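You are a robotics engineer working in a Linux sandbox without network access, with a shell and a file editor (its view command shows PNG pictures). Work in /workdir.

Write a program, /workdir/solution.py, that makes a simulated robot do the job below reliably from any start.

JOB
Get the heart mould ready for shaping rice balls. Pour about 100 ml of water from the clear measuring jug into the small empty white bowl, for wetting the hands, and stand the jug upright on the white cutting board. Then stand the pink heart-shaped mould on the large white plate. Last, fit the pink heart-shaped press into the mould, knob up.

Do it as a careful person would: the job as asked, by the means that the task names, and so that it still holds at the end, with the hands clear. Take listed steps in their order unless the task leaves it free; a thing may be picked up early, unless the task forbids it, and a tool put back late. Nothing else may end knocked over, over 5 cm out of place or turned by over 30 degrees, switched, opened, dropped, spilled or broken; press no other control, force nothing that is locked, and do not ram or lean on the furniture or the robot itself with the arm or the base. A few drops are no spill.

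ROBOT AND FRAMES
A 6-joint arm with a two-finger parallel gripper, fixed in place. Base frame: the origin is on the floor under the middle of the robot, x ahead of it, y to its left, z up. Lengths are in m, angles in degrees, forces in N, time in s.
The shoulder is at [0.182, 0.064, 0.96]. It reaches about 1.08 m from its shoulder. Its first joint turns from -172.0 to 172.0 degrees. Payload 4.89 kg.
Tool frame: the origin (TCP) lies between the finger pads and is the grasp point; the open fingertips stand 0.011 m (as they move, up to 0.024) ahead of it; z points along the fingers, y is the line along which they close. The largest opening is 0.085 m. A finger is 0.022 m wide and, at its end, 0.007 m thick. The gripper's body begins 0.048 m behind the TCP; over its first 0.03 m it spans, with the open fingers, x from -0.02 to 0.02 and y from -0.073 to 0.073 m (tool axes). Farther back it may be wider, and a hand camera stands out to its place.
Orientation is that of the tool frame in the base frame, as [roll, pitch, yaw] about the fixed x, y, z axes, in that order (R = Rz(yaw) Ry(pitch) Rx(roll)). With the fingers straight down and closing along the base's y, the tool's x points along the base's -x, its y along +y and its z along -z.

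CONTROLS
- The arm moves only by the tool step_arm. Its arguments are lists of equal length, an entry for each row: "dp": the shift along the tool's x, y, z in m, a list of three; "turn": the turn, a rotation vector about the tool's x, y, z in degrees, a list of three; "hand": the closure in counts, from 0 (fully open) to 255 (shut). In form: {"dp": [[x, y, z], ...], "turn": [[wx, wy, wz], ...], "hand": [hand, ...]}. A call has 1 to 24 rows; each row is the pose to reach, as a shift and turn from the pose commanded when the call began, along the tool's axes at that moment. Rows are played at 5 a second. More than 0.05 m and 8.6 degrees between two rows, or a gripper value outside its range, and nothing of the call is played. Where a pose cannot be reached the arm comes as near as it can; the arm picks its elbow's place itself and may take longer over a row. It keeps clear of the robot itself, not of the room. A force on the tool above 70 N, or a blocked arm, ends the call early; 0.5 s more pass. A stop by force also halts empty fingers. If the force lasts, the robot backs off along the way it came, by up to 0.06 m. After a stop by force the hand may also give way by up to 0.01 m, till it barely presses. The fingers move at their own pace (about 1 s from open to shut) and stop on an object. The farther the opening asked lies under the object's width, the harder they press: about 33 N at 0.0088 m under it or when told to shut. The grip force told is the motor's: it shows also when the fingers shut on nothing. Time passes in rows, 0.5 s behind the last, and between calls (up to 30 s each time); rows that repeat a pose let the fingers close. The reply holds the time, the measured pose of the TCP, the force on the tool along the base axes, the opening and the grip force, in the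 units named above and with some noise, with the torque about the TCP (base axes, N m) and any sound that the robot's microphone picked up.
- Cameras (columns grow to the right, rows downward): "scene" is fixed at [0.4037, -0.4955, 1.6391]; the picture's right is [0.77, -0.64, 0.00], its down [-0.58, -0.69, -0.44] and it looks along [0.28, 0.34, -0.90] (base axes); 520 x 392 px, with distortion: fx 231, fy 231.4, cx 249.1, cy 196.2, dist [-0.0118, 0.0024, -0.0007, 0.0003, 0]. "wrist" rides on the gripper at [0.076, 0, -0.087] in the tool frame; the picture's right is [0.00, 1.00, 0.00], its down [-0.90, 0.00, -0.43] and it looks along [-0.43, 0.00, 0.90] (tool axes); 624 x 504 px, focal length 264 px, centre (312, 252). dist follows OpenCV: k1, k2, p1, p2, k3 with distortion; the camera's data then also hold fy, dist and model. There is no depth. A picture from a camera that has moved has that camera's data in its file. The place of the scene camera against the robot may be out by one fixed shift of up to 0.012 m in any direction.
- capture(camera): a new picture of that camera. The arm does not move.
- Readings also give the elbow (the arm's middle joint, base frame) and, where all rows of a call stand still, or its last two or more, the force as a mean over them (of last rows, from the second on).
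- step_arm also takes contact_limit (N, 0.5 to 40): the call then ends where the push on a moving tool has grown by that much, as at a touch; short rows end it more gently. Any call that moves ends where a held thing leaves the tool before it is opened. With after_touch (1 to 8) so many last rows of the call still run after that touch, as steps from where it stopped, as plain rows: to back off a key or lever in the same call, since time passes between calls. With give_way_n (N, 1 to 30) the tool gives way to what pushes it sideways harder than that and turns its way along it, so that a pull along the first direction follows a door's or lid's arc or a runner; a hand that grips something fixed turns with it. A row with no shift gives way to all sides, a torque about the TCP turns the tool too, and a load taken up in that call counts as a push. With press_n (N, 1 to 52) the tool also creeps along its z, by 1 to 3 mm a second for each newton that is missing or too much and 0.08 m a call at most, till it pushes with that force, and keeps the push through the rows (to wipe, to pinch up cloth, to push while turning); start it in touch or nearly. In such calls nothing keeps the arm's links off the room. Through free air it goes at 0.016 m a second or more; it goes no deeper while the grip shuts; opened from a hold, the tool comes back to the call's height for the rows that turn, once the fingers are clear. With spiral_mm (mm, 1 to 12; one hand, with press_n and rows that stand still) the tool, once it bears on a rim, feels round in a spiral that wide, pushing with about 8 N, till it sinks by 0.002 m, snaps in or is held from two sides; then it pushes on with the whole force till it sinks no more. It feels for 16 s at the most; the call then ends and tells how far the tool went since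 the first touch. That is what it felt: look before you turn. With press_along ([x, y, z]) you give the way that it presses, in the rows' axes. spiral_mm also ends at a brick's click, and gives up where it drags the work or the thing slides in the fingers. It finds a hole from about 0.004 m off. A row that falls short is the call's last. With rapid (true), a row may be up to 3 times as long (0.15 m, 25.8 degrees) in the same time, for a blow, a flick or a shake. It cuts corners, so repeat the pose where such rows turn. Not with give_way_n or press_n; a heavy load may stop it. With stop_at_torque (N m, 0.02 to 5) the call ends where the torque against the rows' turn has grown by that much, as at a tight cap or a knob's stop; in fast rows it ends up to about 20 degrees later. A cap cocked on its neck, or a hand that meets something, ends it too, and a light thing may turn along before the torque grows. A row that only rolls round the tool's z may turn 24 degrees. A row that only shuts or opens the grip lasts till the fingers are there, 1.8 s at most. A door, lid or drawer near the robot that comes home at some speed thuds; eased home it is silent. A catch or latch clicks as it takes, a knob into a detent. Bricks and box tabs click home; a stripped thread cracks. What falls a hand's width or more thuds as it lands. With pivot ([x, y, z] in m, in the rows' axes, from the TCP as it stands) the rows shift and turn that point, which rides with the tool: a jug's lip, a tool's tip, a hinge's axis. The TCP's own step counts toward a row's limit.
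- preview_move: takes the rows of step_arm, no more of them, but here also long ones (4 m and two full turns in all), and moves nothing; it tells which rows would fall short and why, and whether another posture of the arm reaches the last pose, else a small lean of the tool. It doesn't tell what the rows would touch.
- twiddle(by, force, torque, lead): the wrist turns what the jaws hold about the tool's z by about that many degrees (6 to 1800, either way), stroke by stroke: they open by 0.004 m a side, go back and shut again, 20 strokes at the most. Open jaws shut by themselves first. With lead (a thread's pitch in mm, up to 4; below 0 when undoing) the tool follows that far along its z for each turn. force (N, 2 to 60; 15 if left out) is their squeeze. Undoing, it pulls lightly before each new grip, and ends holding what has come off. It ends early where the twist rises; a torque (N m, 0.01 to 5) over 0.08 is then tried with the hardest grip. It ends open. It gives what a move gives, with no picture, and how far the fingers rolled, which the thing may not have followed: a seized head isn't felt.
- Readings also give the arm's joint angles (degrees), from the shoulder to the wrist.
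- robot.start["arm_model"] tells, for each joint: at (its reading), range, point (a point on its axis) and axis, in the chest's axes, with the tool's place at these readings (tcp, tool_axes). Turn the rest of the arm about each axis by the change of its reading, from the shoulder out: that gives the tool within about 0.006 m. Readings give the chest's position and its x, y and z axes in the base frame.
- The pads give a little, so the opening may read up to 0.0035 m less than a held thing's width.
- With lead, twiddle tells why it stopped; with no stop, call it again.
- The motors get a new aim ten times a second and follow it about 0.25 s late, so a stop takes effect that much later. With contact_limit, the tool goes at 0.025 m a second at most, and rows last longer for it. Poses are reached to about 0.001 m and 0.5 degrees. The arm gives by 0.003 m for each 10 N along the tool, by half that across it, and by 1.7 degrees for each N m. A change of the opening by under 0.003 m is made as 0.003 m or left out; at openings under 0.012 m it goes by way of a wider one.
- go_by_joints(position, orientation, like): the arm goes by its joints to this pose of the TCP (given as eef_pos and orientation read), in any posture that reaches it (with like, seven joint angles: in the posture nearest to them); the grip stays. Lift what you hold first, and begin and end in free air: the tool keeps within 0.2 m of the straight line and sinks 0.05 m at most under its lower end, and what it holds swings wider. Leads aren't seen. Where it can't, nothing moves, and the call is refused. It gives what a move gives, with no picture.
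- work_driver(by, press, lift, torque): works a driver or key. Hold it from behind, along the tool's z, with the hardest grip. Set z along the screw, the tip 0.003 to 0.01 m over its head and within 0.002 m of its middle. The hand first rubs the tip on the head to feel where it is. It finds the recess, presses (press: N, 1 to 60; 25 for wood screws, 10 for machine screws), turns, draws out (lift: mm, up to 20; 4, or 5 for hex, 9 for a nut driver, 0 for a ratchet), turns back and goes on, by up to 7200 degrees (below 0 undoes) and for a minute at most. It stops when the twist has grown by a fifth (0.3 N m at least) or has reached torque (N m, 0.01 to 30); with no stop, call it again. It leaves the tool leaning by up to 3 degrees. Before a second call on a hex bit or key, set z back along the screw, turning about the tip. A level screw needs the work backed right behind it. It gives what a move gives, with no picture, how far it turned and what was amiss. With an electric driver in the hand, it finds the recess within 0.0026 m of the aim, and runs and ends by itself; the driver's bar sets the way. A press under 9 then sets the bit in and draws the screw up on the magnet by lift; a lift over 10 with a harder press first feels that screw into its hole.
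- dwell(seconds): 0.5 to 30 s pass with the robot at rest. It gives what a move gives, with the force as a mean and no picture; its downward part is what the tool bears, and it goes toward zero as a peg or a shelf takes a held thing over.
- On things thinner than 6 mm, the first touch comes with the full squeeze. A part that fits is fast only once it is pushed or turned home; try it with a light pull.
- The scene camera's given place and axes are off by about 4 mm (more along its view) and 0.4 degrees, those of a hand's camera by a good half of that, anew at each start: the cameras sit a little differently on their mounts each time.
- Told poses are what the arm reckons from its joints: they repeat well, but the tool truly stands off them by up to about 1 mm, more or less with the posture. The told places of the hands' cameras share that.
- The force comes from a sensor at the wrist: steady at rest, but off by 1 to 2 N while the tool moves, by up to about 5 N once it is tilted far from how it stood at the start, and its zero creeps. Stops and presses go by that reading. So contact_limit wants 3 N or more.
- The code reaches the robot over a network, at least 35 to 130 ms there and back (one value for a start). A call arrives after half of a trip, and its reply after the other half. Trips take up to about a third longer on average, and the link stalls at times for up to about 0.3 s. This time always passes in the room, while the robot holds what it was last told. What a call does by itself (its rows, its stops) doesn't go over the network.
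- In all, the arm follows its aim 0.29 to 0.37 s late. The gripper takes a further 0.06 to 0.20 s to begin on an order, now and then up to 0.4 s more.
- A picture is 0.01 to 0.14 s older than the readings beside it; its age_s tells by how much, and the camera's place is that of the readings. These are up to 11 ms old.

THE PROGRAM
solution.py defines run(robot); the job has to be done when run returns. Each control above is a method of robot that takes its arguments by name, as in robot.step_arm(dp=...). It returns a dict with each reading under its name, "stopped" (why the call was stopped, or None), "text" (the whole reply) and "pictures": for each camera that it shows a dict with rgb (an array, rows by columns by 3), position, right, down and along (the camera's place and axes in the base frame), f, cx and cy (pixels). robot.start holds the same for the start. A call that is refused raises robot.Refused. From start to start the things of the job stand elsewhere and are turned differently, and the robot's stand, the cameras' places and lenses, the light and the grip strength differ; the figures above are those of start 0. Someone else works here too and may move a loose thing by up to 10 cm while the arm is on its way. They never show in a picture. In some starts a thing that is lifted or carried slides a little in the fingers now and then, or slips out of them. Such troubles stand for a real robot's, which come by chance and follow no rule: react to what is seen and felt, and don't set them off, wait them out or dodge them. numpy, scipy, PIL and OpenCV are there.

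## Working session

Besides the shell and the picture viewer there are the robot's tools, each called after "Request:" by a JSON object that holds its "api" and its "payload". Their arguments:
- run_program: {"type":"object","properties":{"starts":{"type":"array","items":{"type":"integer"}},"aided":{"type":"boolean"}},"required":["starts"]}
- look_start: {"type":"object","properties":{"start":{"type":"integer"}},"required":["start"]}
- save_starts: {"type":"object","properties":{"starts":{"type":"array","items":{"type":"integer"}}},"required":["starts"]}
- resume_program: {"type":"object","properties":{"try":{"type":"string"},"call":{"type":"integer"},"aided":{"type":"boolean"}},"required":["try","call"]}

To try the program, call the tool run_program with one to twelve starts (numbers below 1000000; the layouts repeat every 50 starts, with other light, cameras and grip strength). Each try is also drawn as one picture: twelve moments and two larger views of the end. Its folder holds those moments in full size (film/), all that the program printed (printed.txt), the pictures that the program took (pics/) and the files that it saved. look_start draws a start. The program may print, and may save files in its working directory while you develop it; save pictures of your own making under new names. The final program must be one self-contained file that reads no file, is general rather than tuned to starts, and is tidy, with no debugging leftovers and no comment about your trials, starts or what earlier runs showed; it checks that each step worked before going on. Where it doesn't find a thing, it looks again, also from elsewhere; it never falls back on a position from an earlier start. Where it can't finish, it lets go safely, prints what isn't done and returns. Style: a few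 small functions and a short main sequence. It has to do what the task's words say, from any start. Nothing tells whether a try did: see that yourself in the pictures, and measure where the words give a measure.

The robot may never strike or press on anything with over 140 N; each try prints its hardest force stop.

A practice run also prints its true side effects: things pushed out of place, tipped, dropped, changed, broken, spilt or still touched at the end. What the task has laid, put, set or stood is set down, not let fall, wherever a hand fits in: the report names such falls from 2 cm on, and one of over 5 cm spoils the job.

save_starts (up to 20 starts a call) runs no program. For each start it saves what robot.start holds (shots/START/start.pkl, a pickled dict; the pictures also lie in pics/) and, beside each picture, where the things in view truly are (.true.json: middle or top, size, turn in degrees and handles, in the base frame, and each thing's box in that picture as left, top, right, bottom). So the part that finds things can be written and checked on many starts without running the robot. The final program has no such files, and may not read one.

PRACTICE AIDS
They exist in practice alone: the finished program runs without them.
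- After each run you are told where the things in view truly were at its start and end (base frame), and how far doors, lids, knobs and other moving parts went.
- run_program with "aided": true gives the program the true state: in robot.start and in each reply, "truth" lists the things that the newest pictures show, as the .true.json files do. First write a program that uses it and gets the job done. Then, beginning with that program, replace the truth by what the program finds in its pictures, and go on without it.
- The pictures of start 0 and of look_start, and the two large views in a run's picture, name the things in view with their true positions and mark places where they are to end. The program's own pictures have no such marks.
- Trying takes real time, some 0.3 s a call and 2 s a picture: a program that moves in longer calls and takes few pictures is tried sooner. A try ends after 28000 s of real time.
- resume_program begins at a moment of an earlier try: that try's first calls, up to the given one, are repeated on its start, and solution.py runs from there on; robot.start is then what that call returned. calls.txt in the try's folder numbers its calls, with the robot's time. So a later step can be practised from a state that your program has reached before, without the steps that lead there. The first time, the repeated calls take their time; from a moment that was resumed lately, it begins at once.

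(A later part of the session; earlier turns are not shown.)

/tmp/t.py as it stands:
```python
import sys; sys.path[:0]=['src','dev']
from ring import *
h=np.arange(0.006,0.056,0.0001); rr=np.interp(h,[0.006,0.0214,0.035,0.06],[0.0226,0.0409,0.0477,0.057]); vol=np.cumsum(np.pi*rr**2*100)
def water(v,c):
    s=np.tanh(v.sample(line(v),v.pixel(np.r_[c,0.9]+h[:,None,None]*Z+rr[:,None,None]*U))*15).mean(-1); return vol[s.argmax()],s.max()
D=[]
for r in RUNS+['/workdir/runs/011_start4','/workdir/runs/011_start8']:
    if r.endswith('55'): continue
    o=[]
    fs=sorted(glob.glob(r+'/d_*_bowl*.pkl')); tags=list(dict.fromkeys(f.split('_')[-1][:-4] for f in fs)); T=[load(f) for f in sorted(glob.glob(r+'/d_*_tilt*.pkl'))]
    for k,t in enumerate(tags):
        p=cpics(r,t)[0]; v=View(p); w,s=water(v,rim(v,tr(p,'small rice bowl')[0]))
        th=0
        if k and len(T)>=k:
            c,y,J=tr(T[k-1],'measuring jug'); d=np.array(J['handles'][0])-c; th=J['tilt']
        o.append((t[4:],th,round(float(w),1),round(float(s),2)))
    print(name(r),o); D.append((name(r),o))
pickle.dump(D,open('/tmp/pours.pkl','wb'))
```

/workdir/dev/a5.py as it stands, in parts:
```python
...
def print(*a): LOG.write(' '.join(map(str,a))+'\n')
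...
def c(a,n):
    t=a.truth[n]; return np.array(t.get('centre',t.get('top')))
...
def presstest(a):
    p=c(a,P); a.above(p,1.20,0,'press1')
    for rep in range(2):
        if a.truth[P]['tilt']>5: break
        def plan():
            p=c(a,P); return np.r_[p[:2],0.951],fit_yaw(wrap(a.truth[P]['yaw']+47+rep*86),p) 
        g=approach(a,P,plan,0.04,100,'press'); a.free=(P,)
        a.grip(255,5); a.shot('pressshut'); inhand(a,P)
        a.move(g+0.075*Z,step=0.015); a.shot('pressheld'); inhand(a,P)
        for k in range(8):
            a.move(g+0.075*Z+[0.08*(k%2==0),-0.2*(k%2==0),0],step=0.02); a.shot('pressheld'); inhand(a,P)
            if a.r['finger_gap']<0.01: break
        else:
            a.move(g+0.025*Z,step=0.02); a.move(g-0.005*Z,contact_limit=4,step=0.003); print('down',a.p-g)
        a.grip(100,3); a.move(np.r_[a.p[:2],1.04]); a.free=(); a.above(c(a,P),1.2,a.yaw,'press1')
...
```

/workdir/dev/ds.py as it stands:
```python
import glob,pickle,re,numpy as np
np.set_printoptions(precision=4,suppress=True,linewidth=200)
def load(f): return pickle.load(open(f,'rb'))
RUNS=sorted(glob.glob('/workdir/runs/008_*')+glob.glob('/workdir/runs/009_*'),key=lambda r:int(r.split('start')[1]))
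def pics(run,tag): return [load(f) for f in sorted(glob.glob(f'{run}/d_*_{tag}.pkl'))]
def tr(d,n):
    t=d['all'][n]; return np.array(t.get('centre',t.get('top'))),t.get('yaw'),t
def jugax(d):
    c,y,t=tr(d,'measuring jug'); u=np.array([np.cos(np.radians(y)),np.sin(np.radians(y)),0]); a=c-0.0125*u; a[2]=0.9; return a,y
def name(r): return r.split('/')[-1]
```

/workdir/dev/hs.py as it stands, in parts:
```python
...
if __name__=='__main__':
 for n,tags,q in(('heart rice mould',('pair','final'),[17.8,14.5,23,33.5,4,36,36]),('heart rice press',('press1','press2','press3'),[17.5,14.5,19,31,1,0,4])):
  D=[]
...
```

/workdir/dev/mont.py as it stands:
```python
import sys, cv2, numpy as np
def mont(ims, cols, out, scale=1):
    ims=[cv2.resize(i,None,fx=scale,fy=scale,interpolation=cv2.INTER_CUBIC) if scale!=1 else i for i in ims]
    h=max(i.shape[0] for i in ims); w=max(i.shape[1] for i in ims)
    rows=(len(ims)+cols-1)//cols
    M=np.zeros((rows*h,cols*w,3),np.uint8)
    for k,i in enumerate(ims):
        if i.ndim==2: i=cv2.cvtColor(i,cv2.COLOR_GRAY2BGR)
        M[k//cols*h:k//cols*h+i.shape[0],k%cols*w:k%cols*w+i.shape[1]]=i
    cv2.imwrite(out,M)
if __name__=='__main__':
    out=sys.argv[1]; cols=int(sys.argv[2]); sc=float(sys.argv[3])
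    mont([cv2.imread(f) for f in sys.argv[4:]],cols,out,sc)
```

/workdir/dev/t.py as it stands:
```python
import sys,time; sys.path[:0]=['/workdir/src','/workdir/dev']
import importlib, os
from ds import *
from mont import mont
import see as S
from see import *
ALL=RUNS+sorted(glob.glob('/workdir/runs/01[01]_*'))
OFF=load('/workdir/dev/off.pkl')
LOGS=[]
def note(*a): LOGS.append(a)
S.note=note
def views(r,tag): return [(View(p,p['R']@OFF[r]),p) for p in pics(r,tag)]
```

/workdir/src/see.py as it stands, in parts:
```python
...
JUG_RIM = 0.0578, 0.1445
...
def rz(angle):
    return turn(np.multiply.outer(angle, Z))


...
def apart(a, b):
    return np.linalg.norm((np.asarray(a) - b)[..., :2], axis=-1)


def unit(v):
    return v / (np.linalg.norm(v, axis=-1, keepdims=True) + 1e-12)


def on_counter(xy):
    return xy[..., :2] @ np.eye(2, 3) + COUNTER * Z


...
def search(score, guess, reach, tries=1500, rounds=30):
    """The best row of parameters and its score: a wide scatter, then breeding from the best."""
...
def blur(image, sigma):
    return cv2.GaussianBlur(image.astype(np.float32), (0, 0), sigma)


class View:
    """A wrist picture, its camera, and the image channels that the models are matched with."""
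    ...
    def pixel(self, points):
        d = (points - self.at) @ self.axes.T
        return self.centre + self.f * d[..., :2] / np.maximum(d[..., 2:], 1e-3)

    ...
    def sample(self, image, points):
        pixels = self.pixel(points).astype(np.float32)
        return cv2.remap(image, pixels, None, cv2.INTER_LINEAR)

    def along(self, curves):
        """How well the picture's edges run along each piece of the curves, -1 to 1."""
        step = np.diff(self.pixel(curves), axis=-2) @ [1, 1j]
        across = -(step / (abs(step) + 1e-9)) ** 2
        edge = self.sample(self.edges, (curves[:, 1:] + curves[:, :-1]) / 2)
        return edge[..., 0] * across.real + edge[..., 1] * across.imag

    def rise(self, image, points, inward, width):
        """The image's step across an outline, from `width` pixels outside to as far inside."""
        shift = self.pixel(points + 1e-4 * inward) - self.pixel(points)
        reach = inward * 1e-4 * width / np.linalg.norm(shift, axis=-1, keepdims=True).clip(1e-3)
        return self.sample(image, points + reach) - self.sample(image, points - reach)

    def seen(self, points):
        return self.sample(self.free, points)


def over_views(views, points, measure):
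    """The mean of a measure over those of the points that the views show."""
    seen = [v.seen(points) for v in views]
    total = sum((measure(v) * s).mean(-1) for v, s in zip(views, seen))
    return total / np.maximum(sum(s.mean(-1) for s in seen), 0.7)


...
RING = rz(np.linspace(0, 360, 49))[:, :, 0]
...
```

View /workdir/view/a.png

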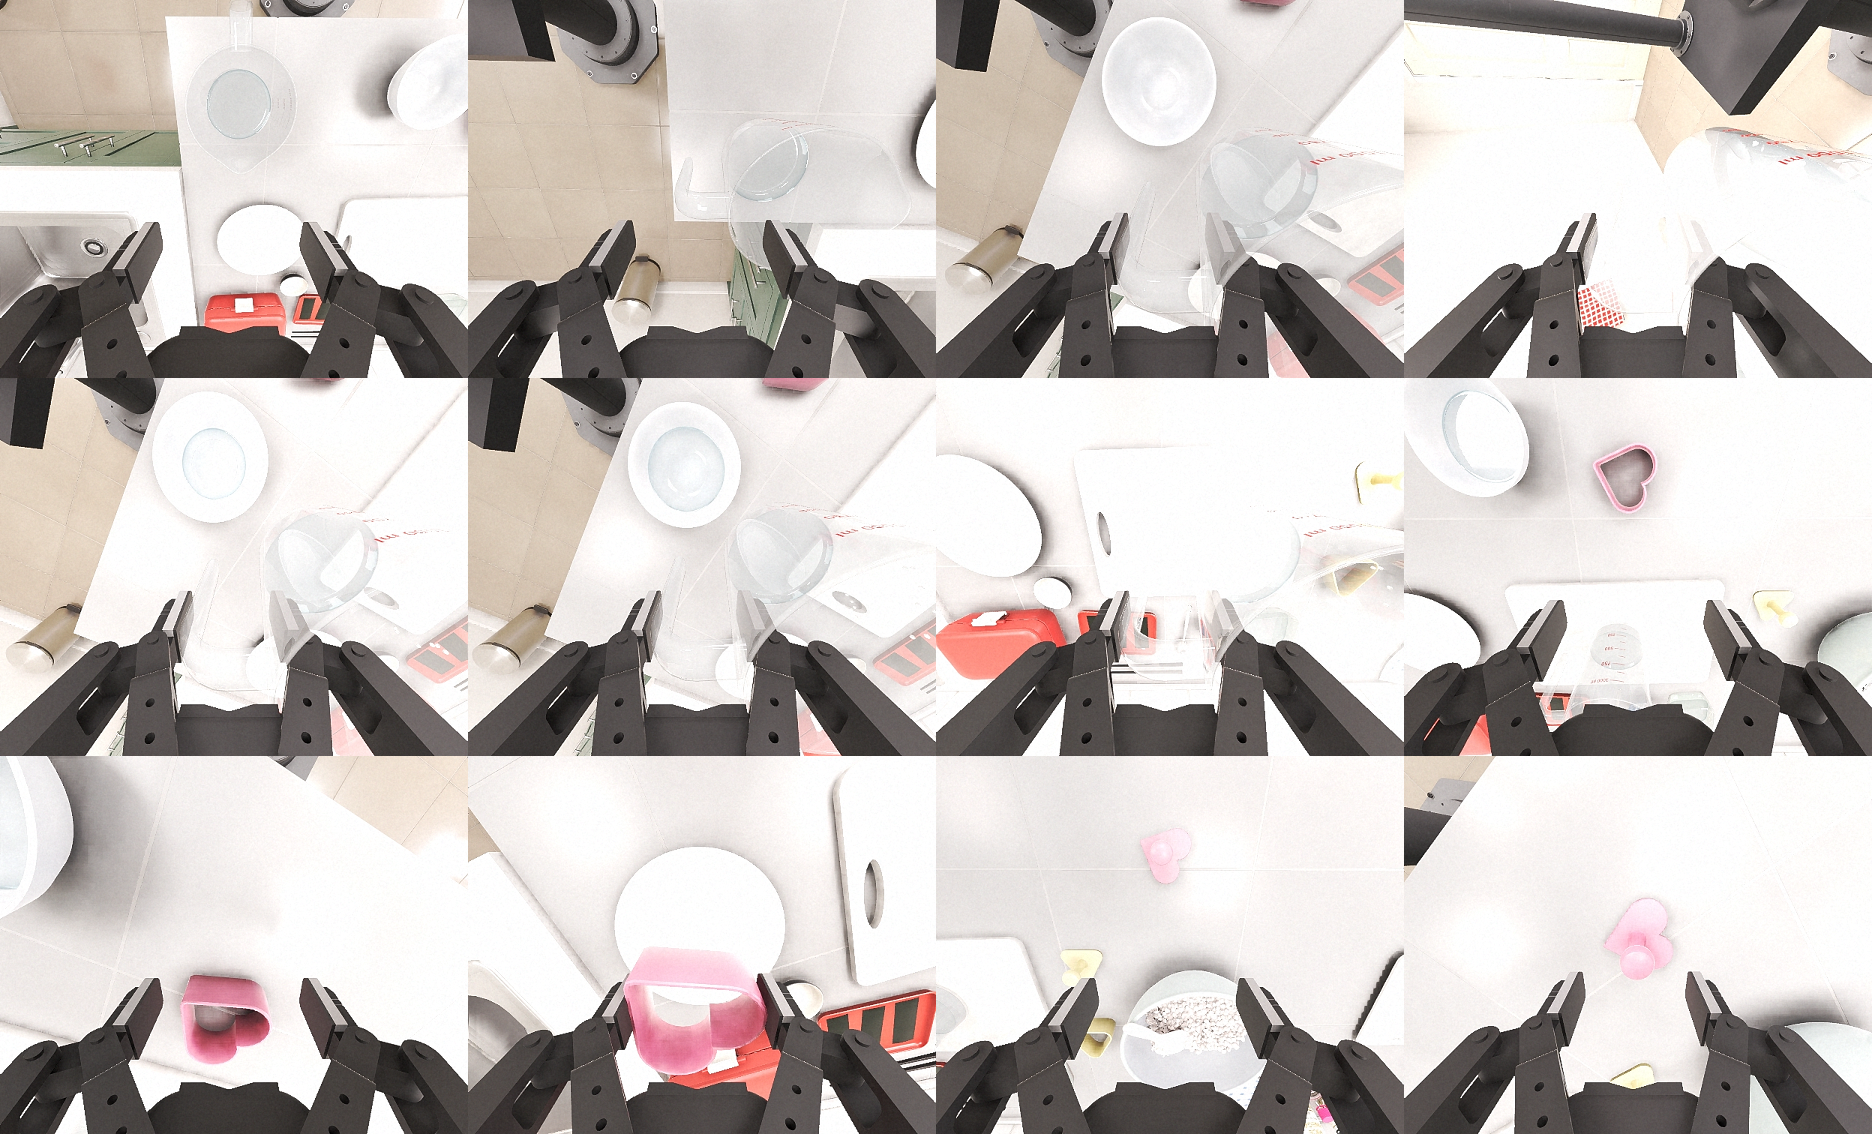

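```bash
cd /workdir && cat > /tmp/t3.py <<'E'
import sys; sys.path[:0]=['dev']
from t import *
s = np.linspace(-0.85, 0.85, 10)[:, None]; inward = np.repeat([X, -X, Y, -Y], 10, axis=0)
for r in RUNS[:6]:
    VV=views(r,'survey')+views(r,'board'); V=[v for v,p in VV]; c0,y,_=tr(VV[-1][1],'board')
    def score(c):
        out=(np.r_[s * Y, s * Y, s * X, s * X] - inward)*np.c_[c[:,3:5],0*c[:,0]][:,None]+0.011*Z
        pts=out@rz(-c[:,2])+on_counter(c)[:,None]; n=inward@rz(-c[:,2])
        return over_views(V,pts,lambda v:np.tanh(6*v.rise(v.light,pts,n,1.5)))
    x,f=search(score,[*c0[:2],y,0.16,0.10],[0.005,0.005,1,0.02,0.02],5000); print(name(r),(x-[*c0[:2],y,0,0]),f)
# jug cues
g=np.stack(np.meshgrid(np.arange(0.33,0.93,0.004),np.arange(-0.55,0.61,0.004)),-1).reshape(-1,2)
for r in RUNS+['/workdir/runs/007_start1'][:0]:
    VV=views(r,'survey'); V=[v for v,p in VV]; a,y=jugax(VV[-1][1]); b=tr(VV[-1][1],'small rice bowl')[0]
    out=[]
    for part in np.array_split(g,10):
        feet=on_counter(part); rim=feet[:, None] + JUG_RIM[0] * RING + JUG_RIM[1] * Z; ring=feet[:,None]+0.0497*RING+0.028*Z
        W=[v.seen(ring).mean(-1)*unit(v.at-feet)[:,2]**6 for v in V]
        F=[np.array([v.along(rim).mean(-1),np.tanh(40*v.rise(blur(v.teal,1.5),ring,-RING,4)).mean(-1),np.tanh(30*v.sample(v.dark_line,ring)).mean(-1),v.along(ring).mean(-1)]) for v in V]
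        out.append(sum(f*w for f,w in zip(F,W))/np.maximum(sum(W),0.3))
    F=np.concatenate(out,1); near=apart(g,a)<0.015; far=(apart(g,a)>0.04)&(apart(g,b)>0.1)
    print(name(r),[(round(float(f[near].max()),2),round(float(f[far].max()),2)) for f in list(F)+[(F[0]+F[1])/2,(F[0]+F[1]+F[3])/3,F.mean(0)]],g[far][F.mean(0)[far].argmax()])
E
python /tmp/t3.py
```

```text
008_start2 [ 0.0021  0.0006 -1.      0.1568  0.0826] 0.15760416
008_start3 [-0.005   0.0031  0.5698  0.1573  0.12  ] 0.21244955
009_start4 [ 0.0034 -0.0018  0.7243  0.1558  0.0899] 0.14597669
008_start5 [0.0048 0.0012 0.5123 0.1564 0.0859] 0.1679833
009_start6 [ 0.005  -0.005  -0.838   0.18    0.1197] 0.22213495
008_start7 [ 0.005   0.0049 -0.9962  0.1641  0.12  ] 0.16716757Traceback (most recent call last):
  File "/tmp/t3.py", line 21, in <module>
    F=np.concatenate(out,1); near=apart(g,a)<0.015; far=(apart(g,a)>0.04)&(apart(g,b)>0.1)
                                  ~~~~~^^^^^
  File "/workdir/src/see.py", line 42, in apart
    return np.linalg.norm((np.asarray(a) - b)[..., :2], axis=-1)
                           ~~~~~~~~~~~~~~^~~
ValueError: operands could not be broadcast together with shapes (43941,2) (3,) 
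```

```bash
cd /workdir && sed -i 's/    return np.linalg.norm((np.asarray(a) - b)\[..., :2\], axis=-1)/    return np.linalg.norm(a[..., :2] - b[..., :2], axis=-1)/' src/see.py && cat > /tmp/v.py <<'E'
import sys; sys.path[:0]=['dev']
from t import *
ims=[]
for r in RUNS[:4]:
    v,p=views(r,'survey')[1]; c0,y,T=tr(p,'board'); print(T)
    g=np.stack(np.meshgrid(np.linspace(-0.25,0.25,500),np.linspace(-0.2,0.2,400),indexing='ij'),-1).transpose(1,0,2)
    P=np.dstack([c0[0]+g[...,1],c0[1]+g[...,0],0*g[...,0]+0.911])
    ims.append(v.sample(p['rgb'],P)[...,::-1].copy())
mont(ims,2,'view/a.png')
E
python /tmp/v.py; sed -i '4,10d' /tmp/t3.py; python /tmp/t3.py
```

```text
{'name': 'board', 'top': [0.765, 0.03, 0.911], 'size': [0.35, 0.234], 'yaw': -89.0}
{'name': 'board', 'top': [0.765, 0.08, 0.911], 'size': [0.35, 0.234], 'yaw': -89.0}
{'name': 'board', 'top': [0.765, 0.08, 0.911], 'size': [0.35, 0.234], 'yaw': -88.0}
{'name': 'board', 'top': [0.765, 0.08, 0.911], 'size': [0.35, 0.234], 'yaw': -88.0}
008_start2 [(0.61, 0.38), (0.65, 0.46), (0.17, 0.25), (0.5, 0.57), (0.54, 0.29), (0.52, 0.27), (0.42, 0.22)] [0.762 0.45 ]
008_start3 [(0.44, 0.35), (0.71, 0.42), (0.35, 0.2), (0.62, 0.41), (0.58, 0.24), (0.59, 0.24), (0.49, 0.2)] [ 0.75  -0.246]
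009_start4 [(0.66, 0.36), (0.66, 0.64), (0.48, 0.22), (0.63, 0.56), (0.63, 0.35), (0.62, 0.32), (0.59, 0.25)] [0.722 0.486]
008_start5 [(0.28, 0.35), (0.73, 0.44), (0.34, 0.3), (0.57, 0.38), (0.48, 0.25), (0.51, 0.21), (0.47, 0.18)] [0.726 0.53 ]
009_start6 [(0.51, 0.36), (0.64, 0.48), (0.37, 0.25), (0.55, 0.53), (0.58, 0.31), (0.57, 0.24), (0.52, 0.21)] [0.722 0.526]
008_start7 [(0.54, 0.35), (0.62, 0.71), (0.34, 0.29), (0.61, 0.63), (0.52, 0.38), (0.55, 0.38), (0.5, 0.26)] [ 0.578 -0.542]
009_start8 [(0.48, 0.33), (0.64, 0.53), (0.29, 0.2), (0.56, 0.45), (0.54, 0.27), (0.54, 0.27), (0.48, 0.2)] [0.758 0.498]
009_start9 [(0.52, 0.32), (0.54, 0.51), (0.25, 0.18), (0.45, 0.48), (0.44, 0.27), (0.43, 0.24), (0.39, 0.19)] [0.794 0.338]
009_start10 [(0.54, 0.33), (0.81, 0.51), (0.35, 0.22), (0.64, 0.51), (0.68, 0.25), (0.66, 0.26), (0.59, 0.2)] [0.746 0.37 ]
009_start11 [(0.55, 0.29), (0.71, 0.49), (0.48, 0.23), (0.68, 0.5), (0.63, 0.24), (0.65, 0.26), (0.6, 0.19)] [0.794 0.374]
009_start13 [(0.48, 0.34), (0.64, 0.58), (0.26, 0.21), (0.49, 0.58), (0.55, 0.3), (0.51, 0.29), (0.44, 0.21)] [0.75  0.498]
009_start14 [(0.52, 0.31), (0.59, 0.43), (0.27, 0.22), (0.5, 0.43), (0.53, 0.26), (0.51, 0.25), (0.45, 0.2)] [0.794 0.374]
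009_start18 [(0.55, 0.37), (0.61, 0.44), (0.27, 0.25), (0.52, 0.51), (0.55, 0.22), (0.51, 0.24), (0.45, 0.19)] [ 0.554 -0.49 ]
009_start24 [(0.35, 0.35), (0.53, 0.53), (0.22, 0.31), (0.34, 0.52), (0.42, 0.31), (0.39, 0.31), (0.35, 0.25)] [ 0.602 -0.446]
009_start55 [(0.56, 0.36), (0.69, 0.46), (0.33, 0.22), (0.65, 0.46), (0.63, 0.25), (0.63, 0.22), (0.56, 0.19)] [0.726 0.522]
009_start57 [(0.37, 0.3), (0.6, 0.42), (0.35, 0.26), (0.46, 0.49), (0.46, 0.23), (0.46, 0.22), (0.43, 0.2)] [0.77  0.474]
```

View /workdir/view/a.png

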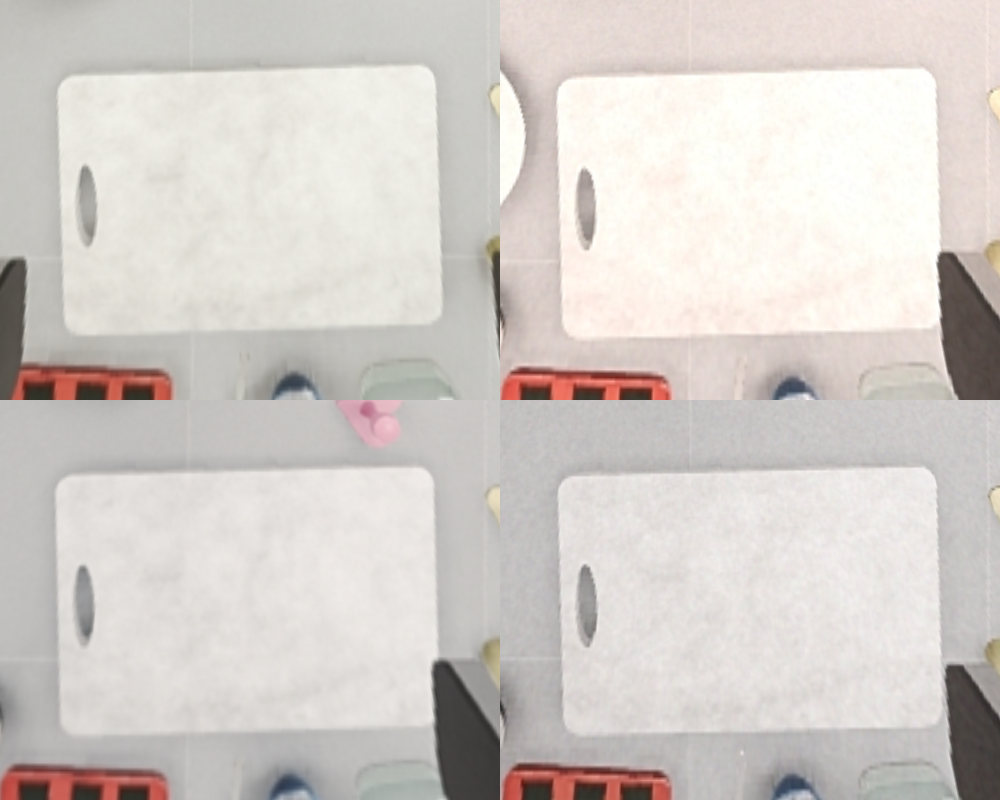

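```bash
cd /workdir && cat > /tmp/v.py <<'E'
import sys; sys.path[:0]=['dev']
from t import *
ims=[]
for r in ALL:
  for tag in('pressheld','pair'):
    for p in pics(r,tag)[-2:]:
        c,y,T=tr(p,'heart rice press')
        if p['gap']<0.02: continue
        im=cv2.resize(p['rgb'][170:330,232:392,::-1],None,fx=1.6,fy=1.6,interpolation=cv2.INTER_CUBIC)
        cv2.putText(im,f"{name(r)} {T['tilt']}",(2,12),0,0.45,(255,0,0)); ims.append(im)
print(len(ims),T)
mont(ims[::max(1,len(ims)//28)][:28],7,'view/a.png')
ims=[]
for r in('011_start14','011_start57'):
    for p in pics('runs/'+r,'press1')[-1:]:
        print(tr(p,'heart rice press')[2]); v=View(p,0); o=(v.pixel(tr(p,'heart rice press')[0])-70).astype(int).clip(0)
        ims.append(cv2.resize(p['rgb'][o[1]:o[1]+140,o[0]:o[0]+140,::-1],None,fx=4,fy=4,interpolation=cv2.INTER_CUBIC))
mont(ims,2,'view/b.png')
E
python /tmp/v.py
```

```text
50 {'name': 'heart rice press', 'centre': [0.554, 0.498, 1.005], 'size': [0.074, 0.066, 0.056], 'yaw': -26.0, 'tilt': 5, 'foot_top_z': [0.972, 1.037]}
{'name': 'heart rice press', 'centre': [0.559, 0.324, 0.917], 'size': [0.074, 0.066, 0.056], 'yaw': 9.0, 'tilt': 103, 'foot_top_z': [0.863, 0.972]}
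{'name': 'heart rice press', 'centre': [0.595, 0.041, 0.917], 'size': [0.074, 0.066, 0.056], 'yaw': -1.0, 'tilt': 103, 'foot_top_z': [0.863, 0.972]}
```

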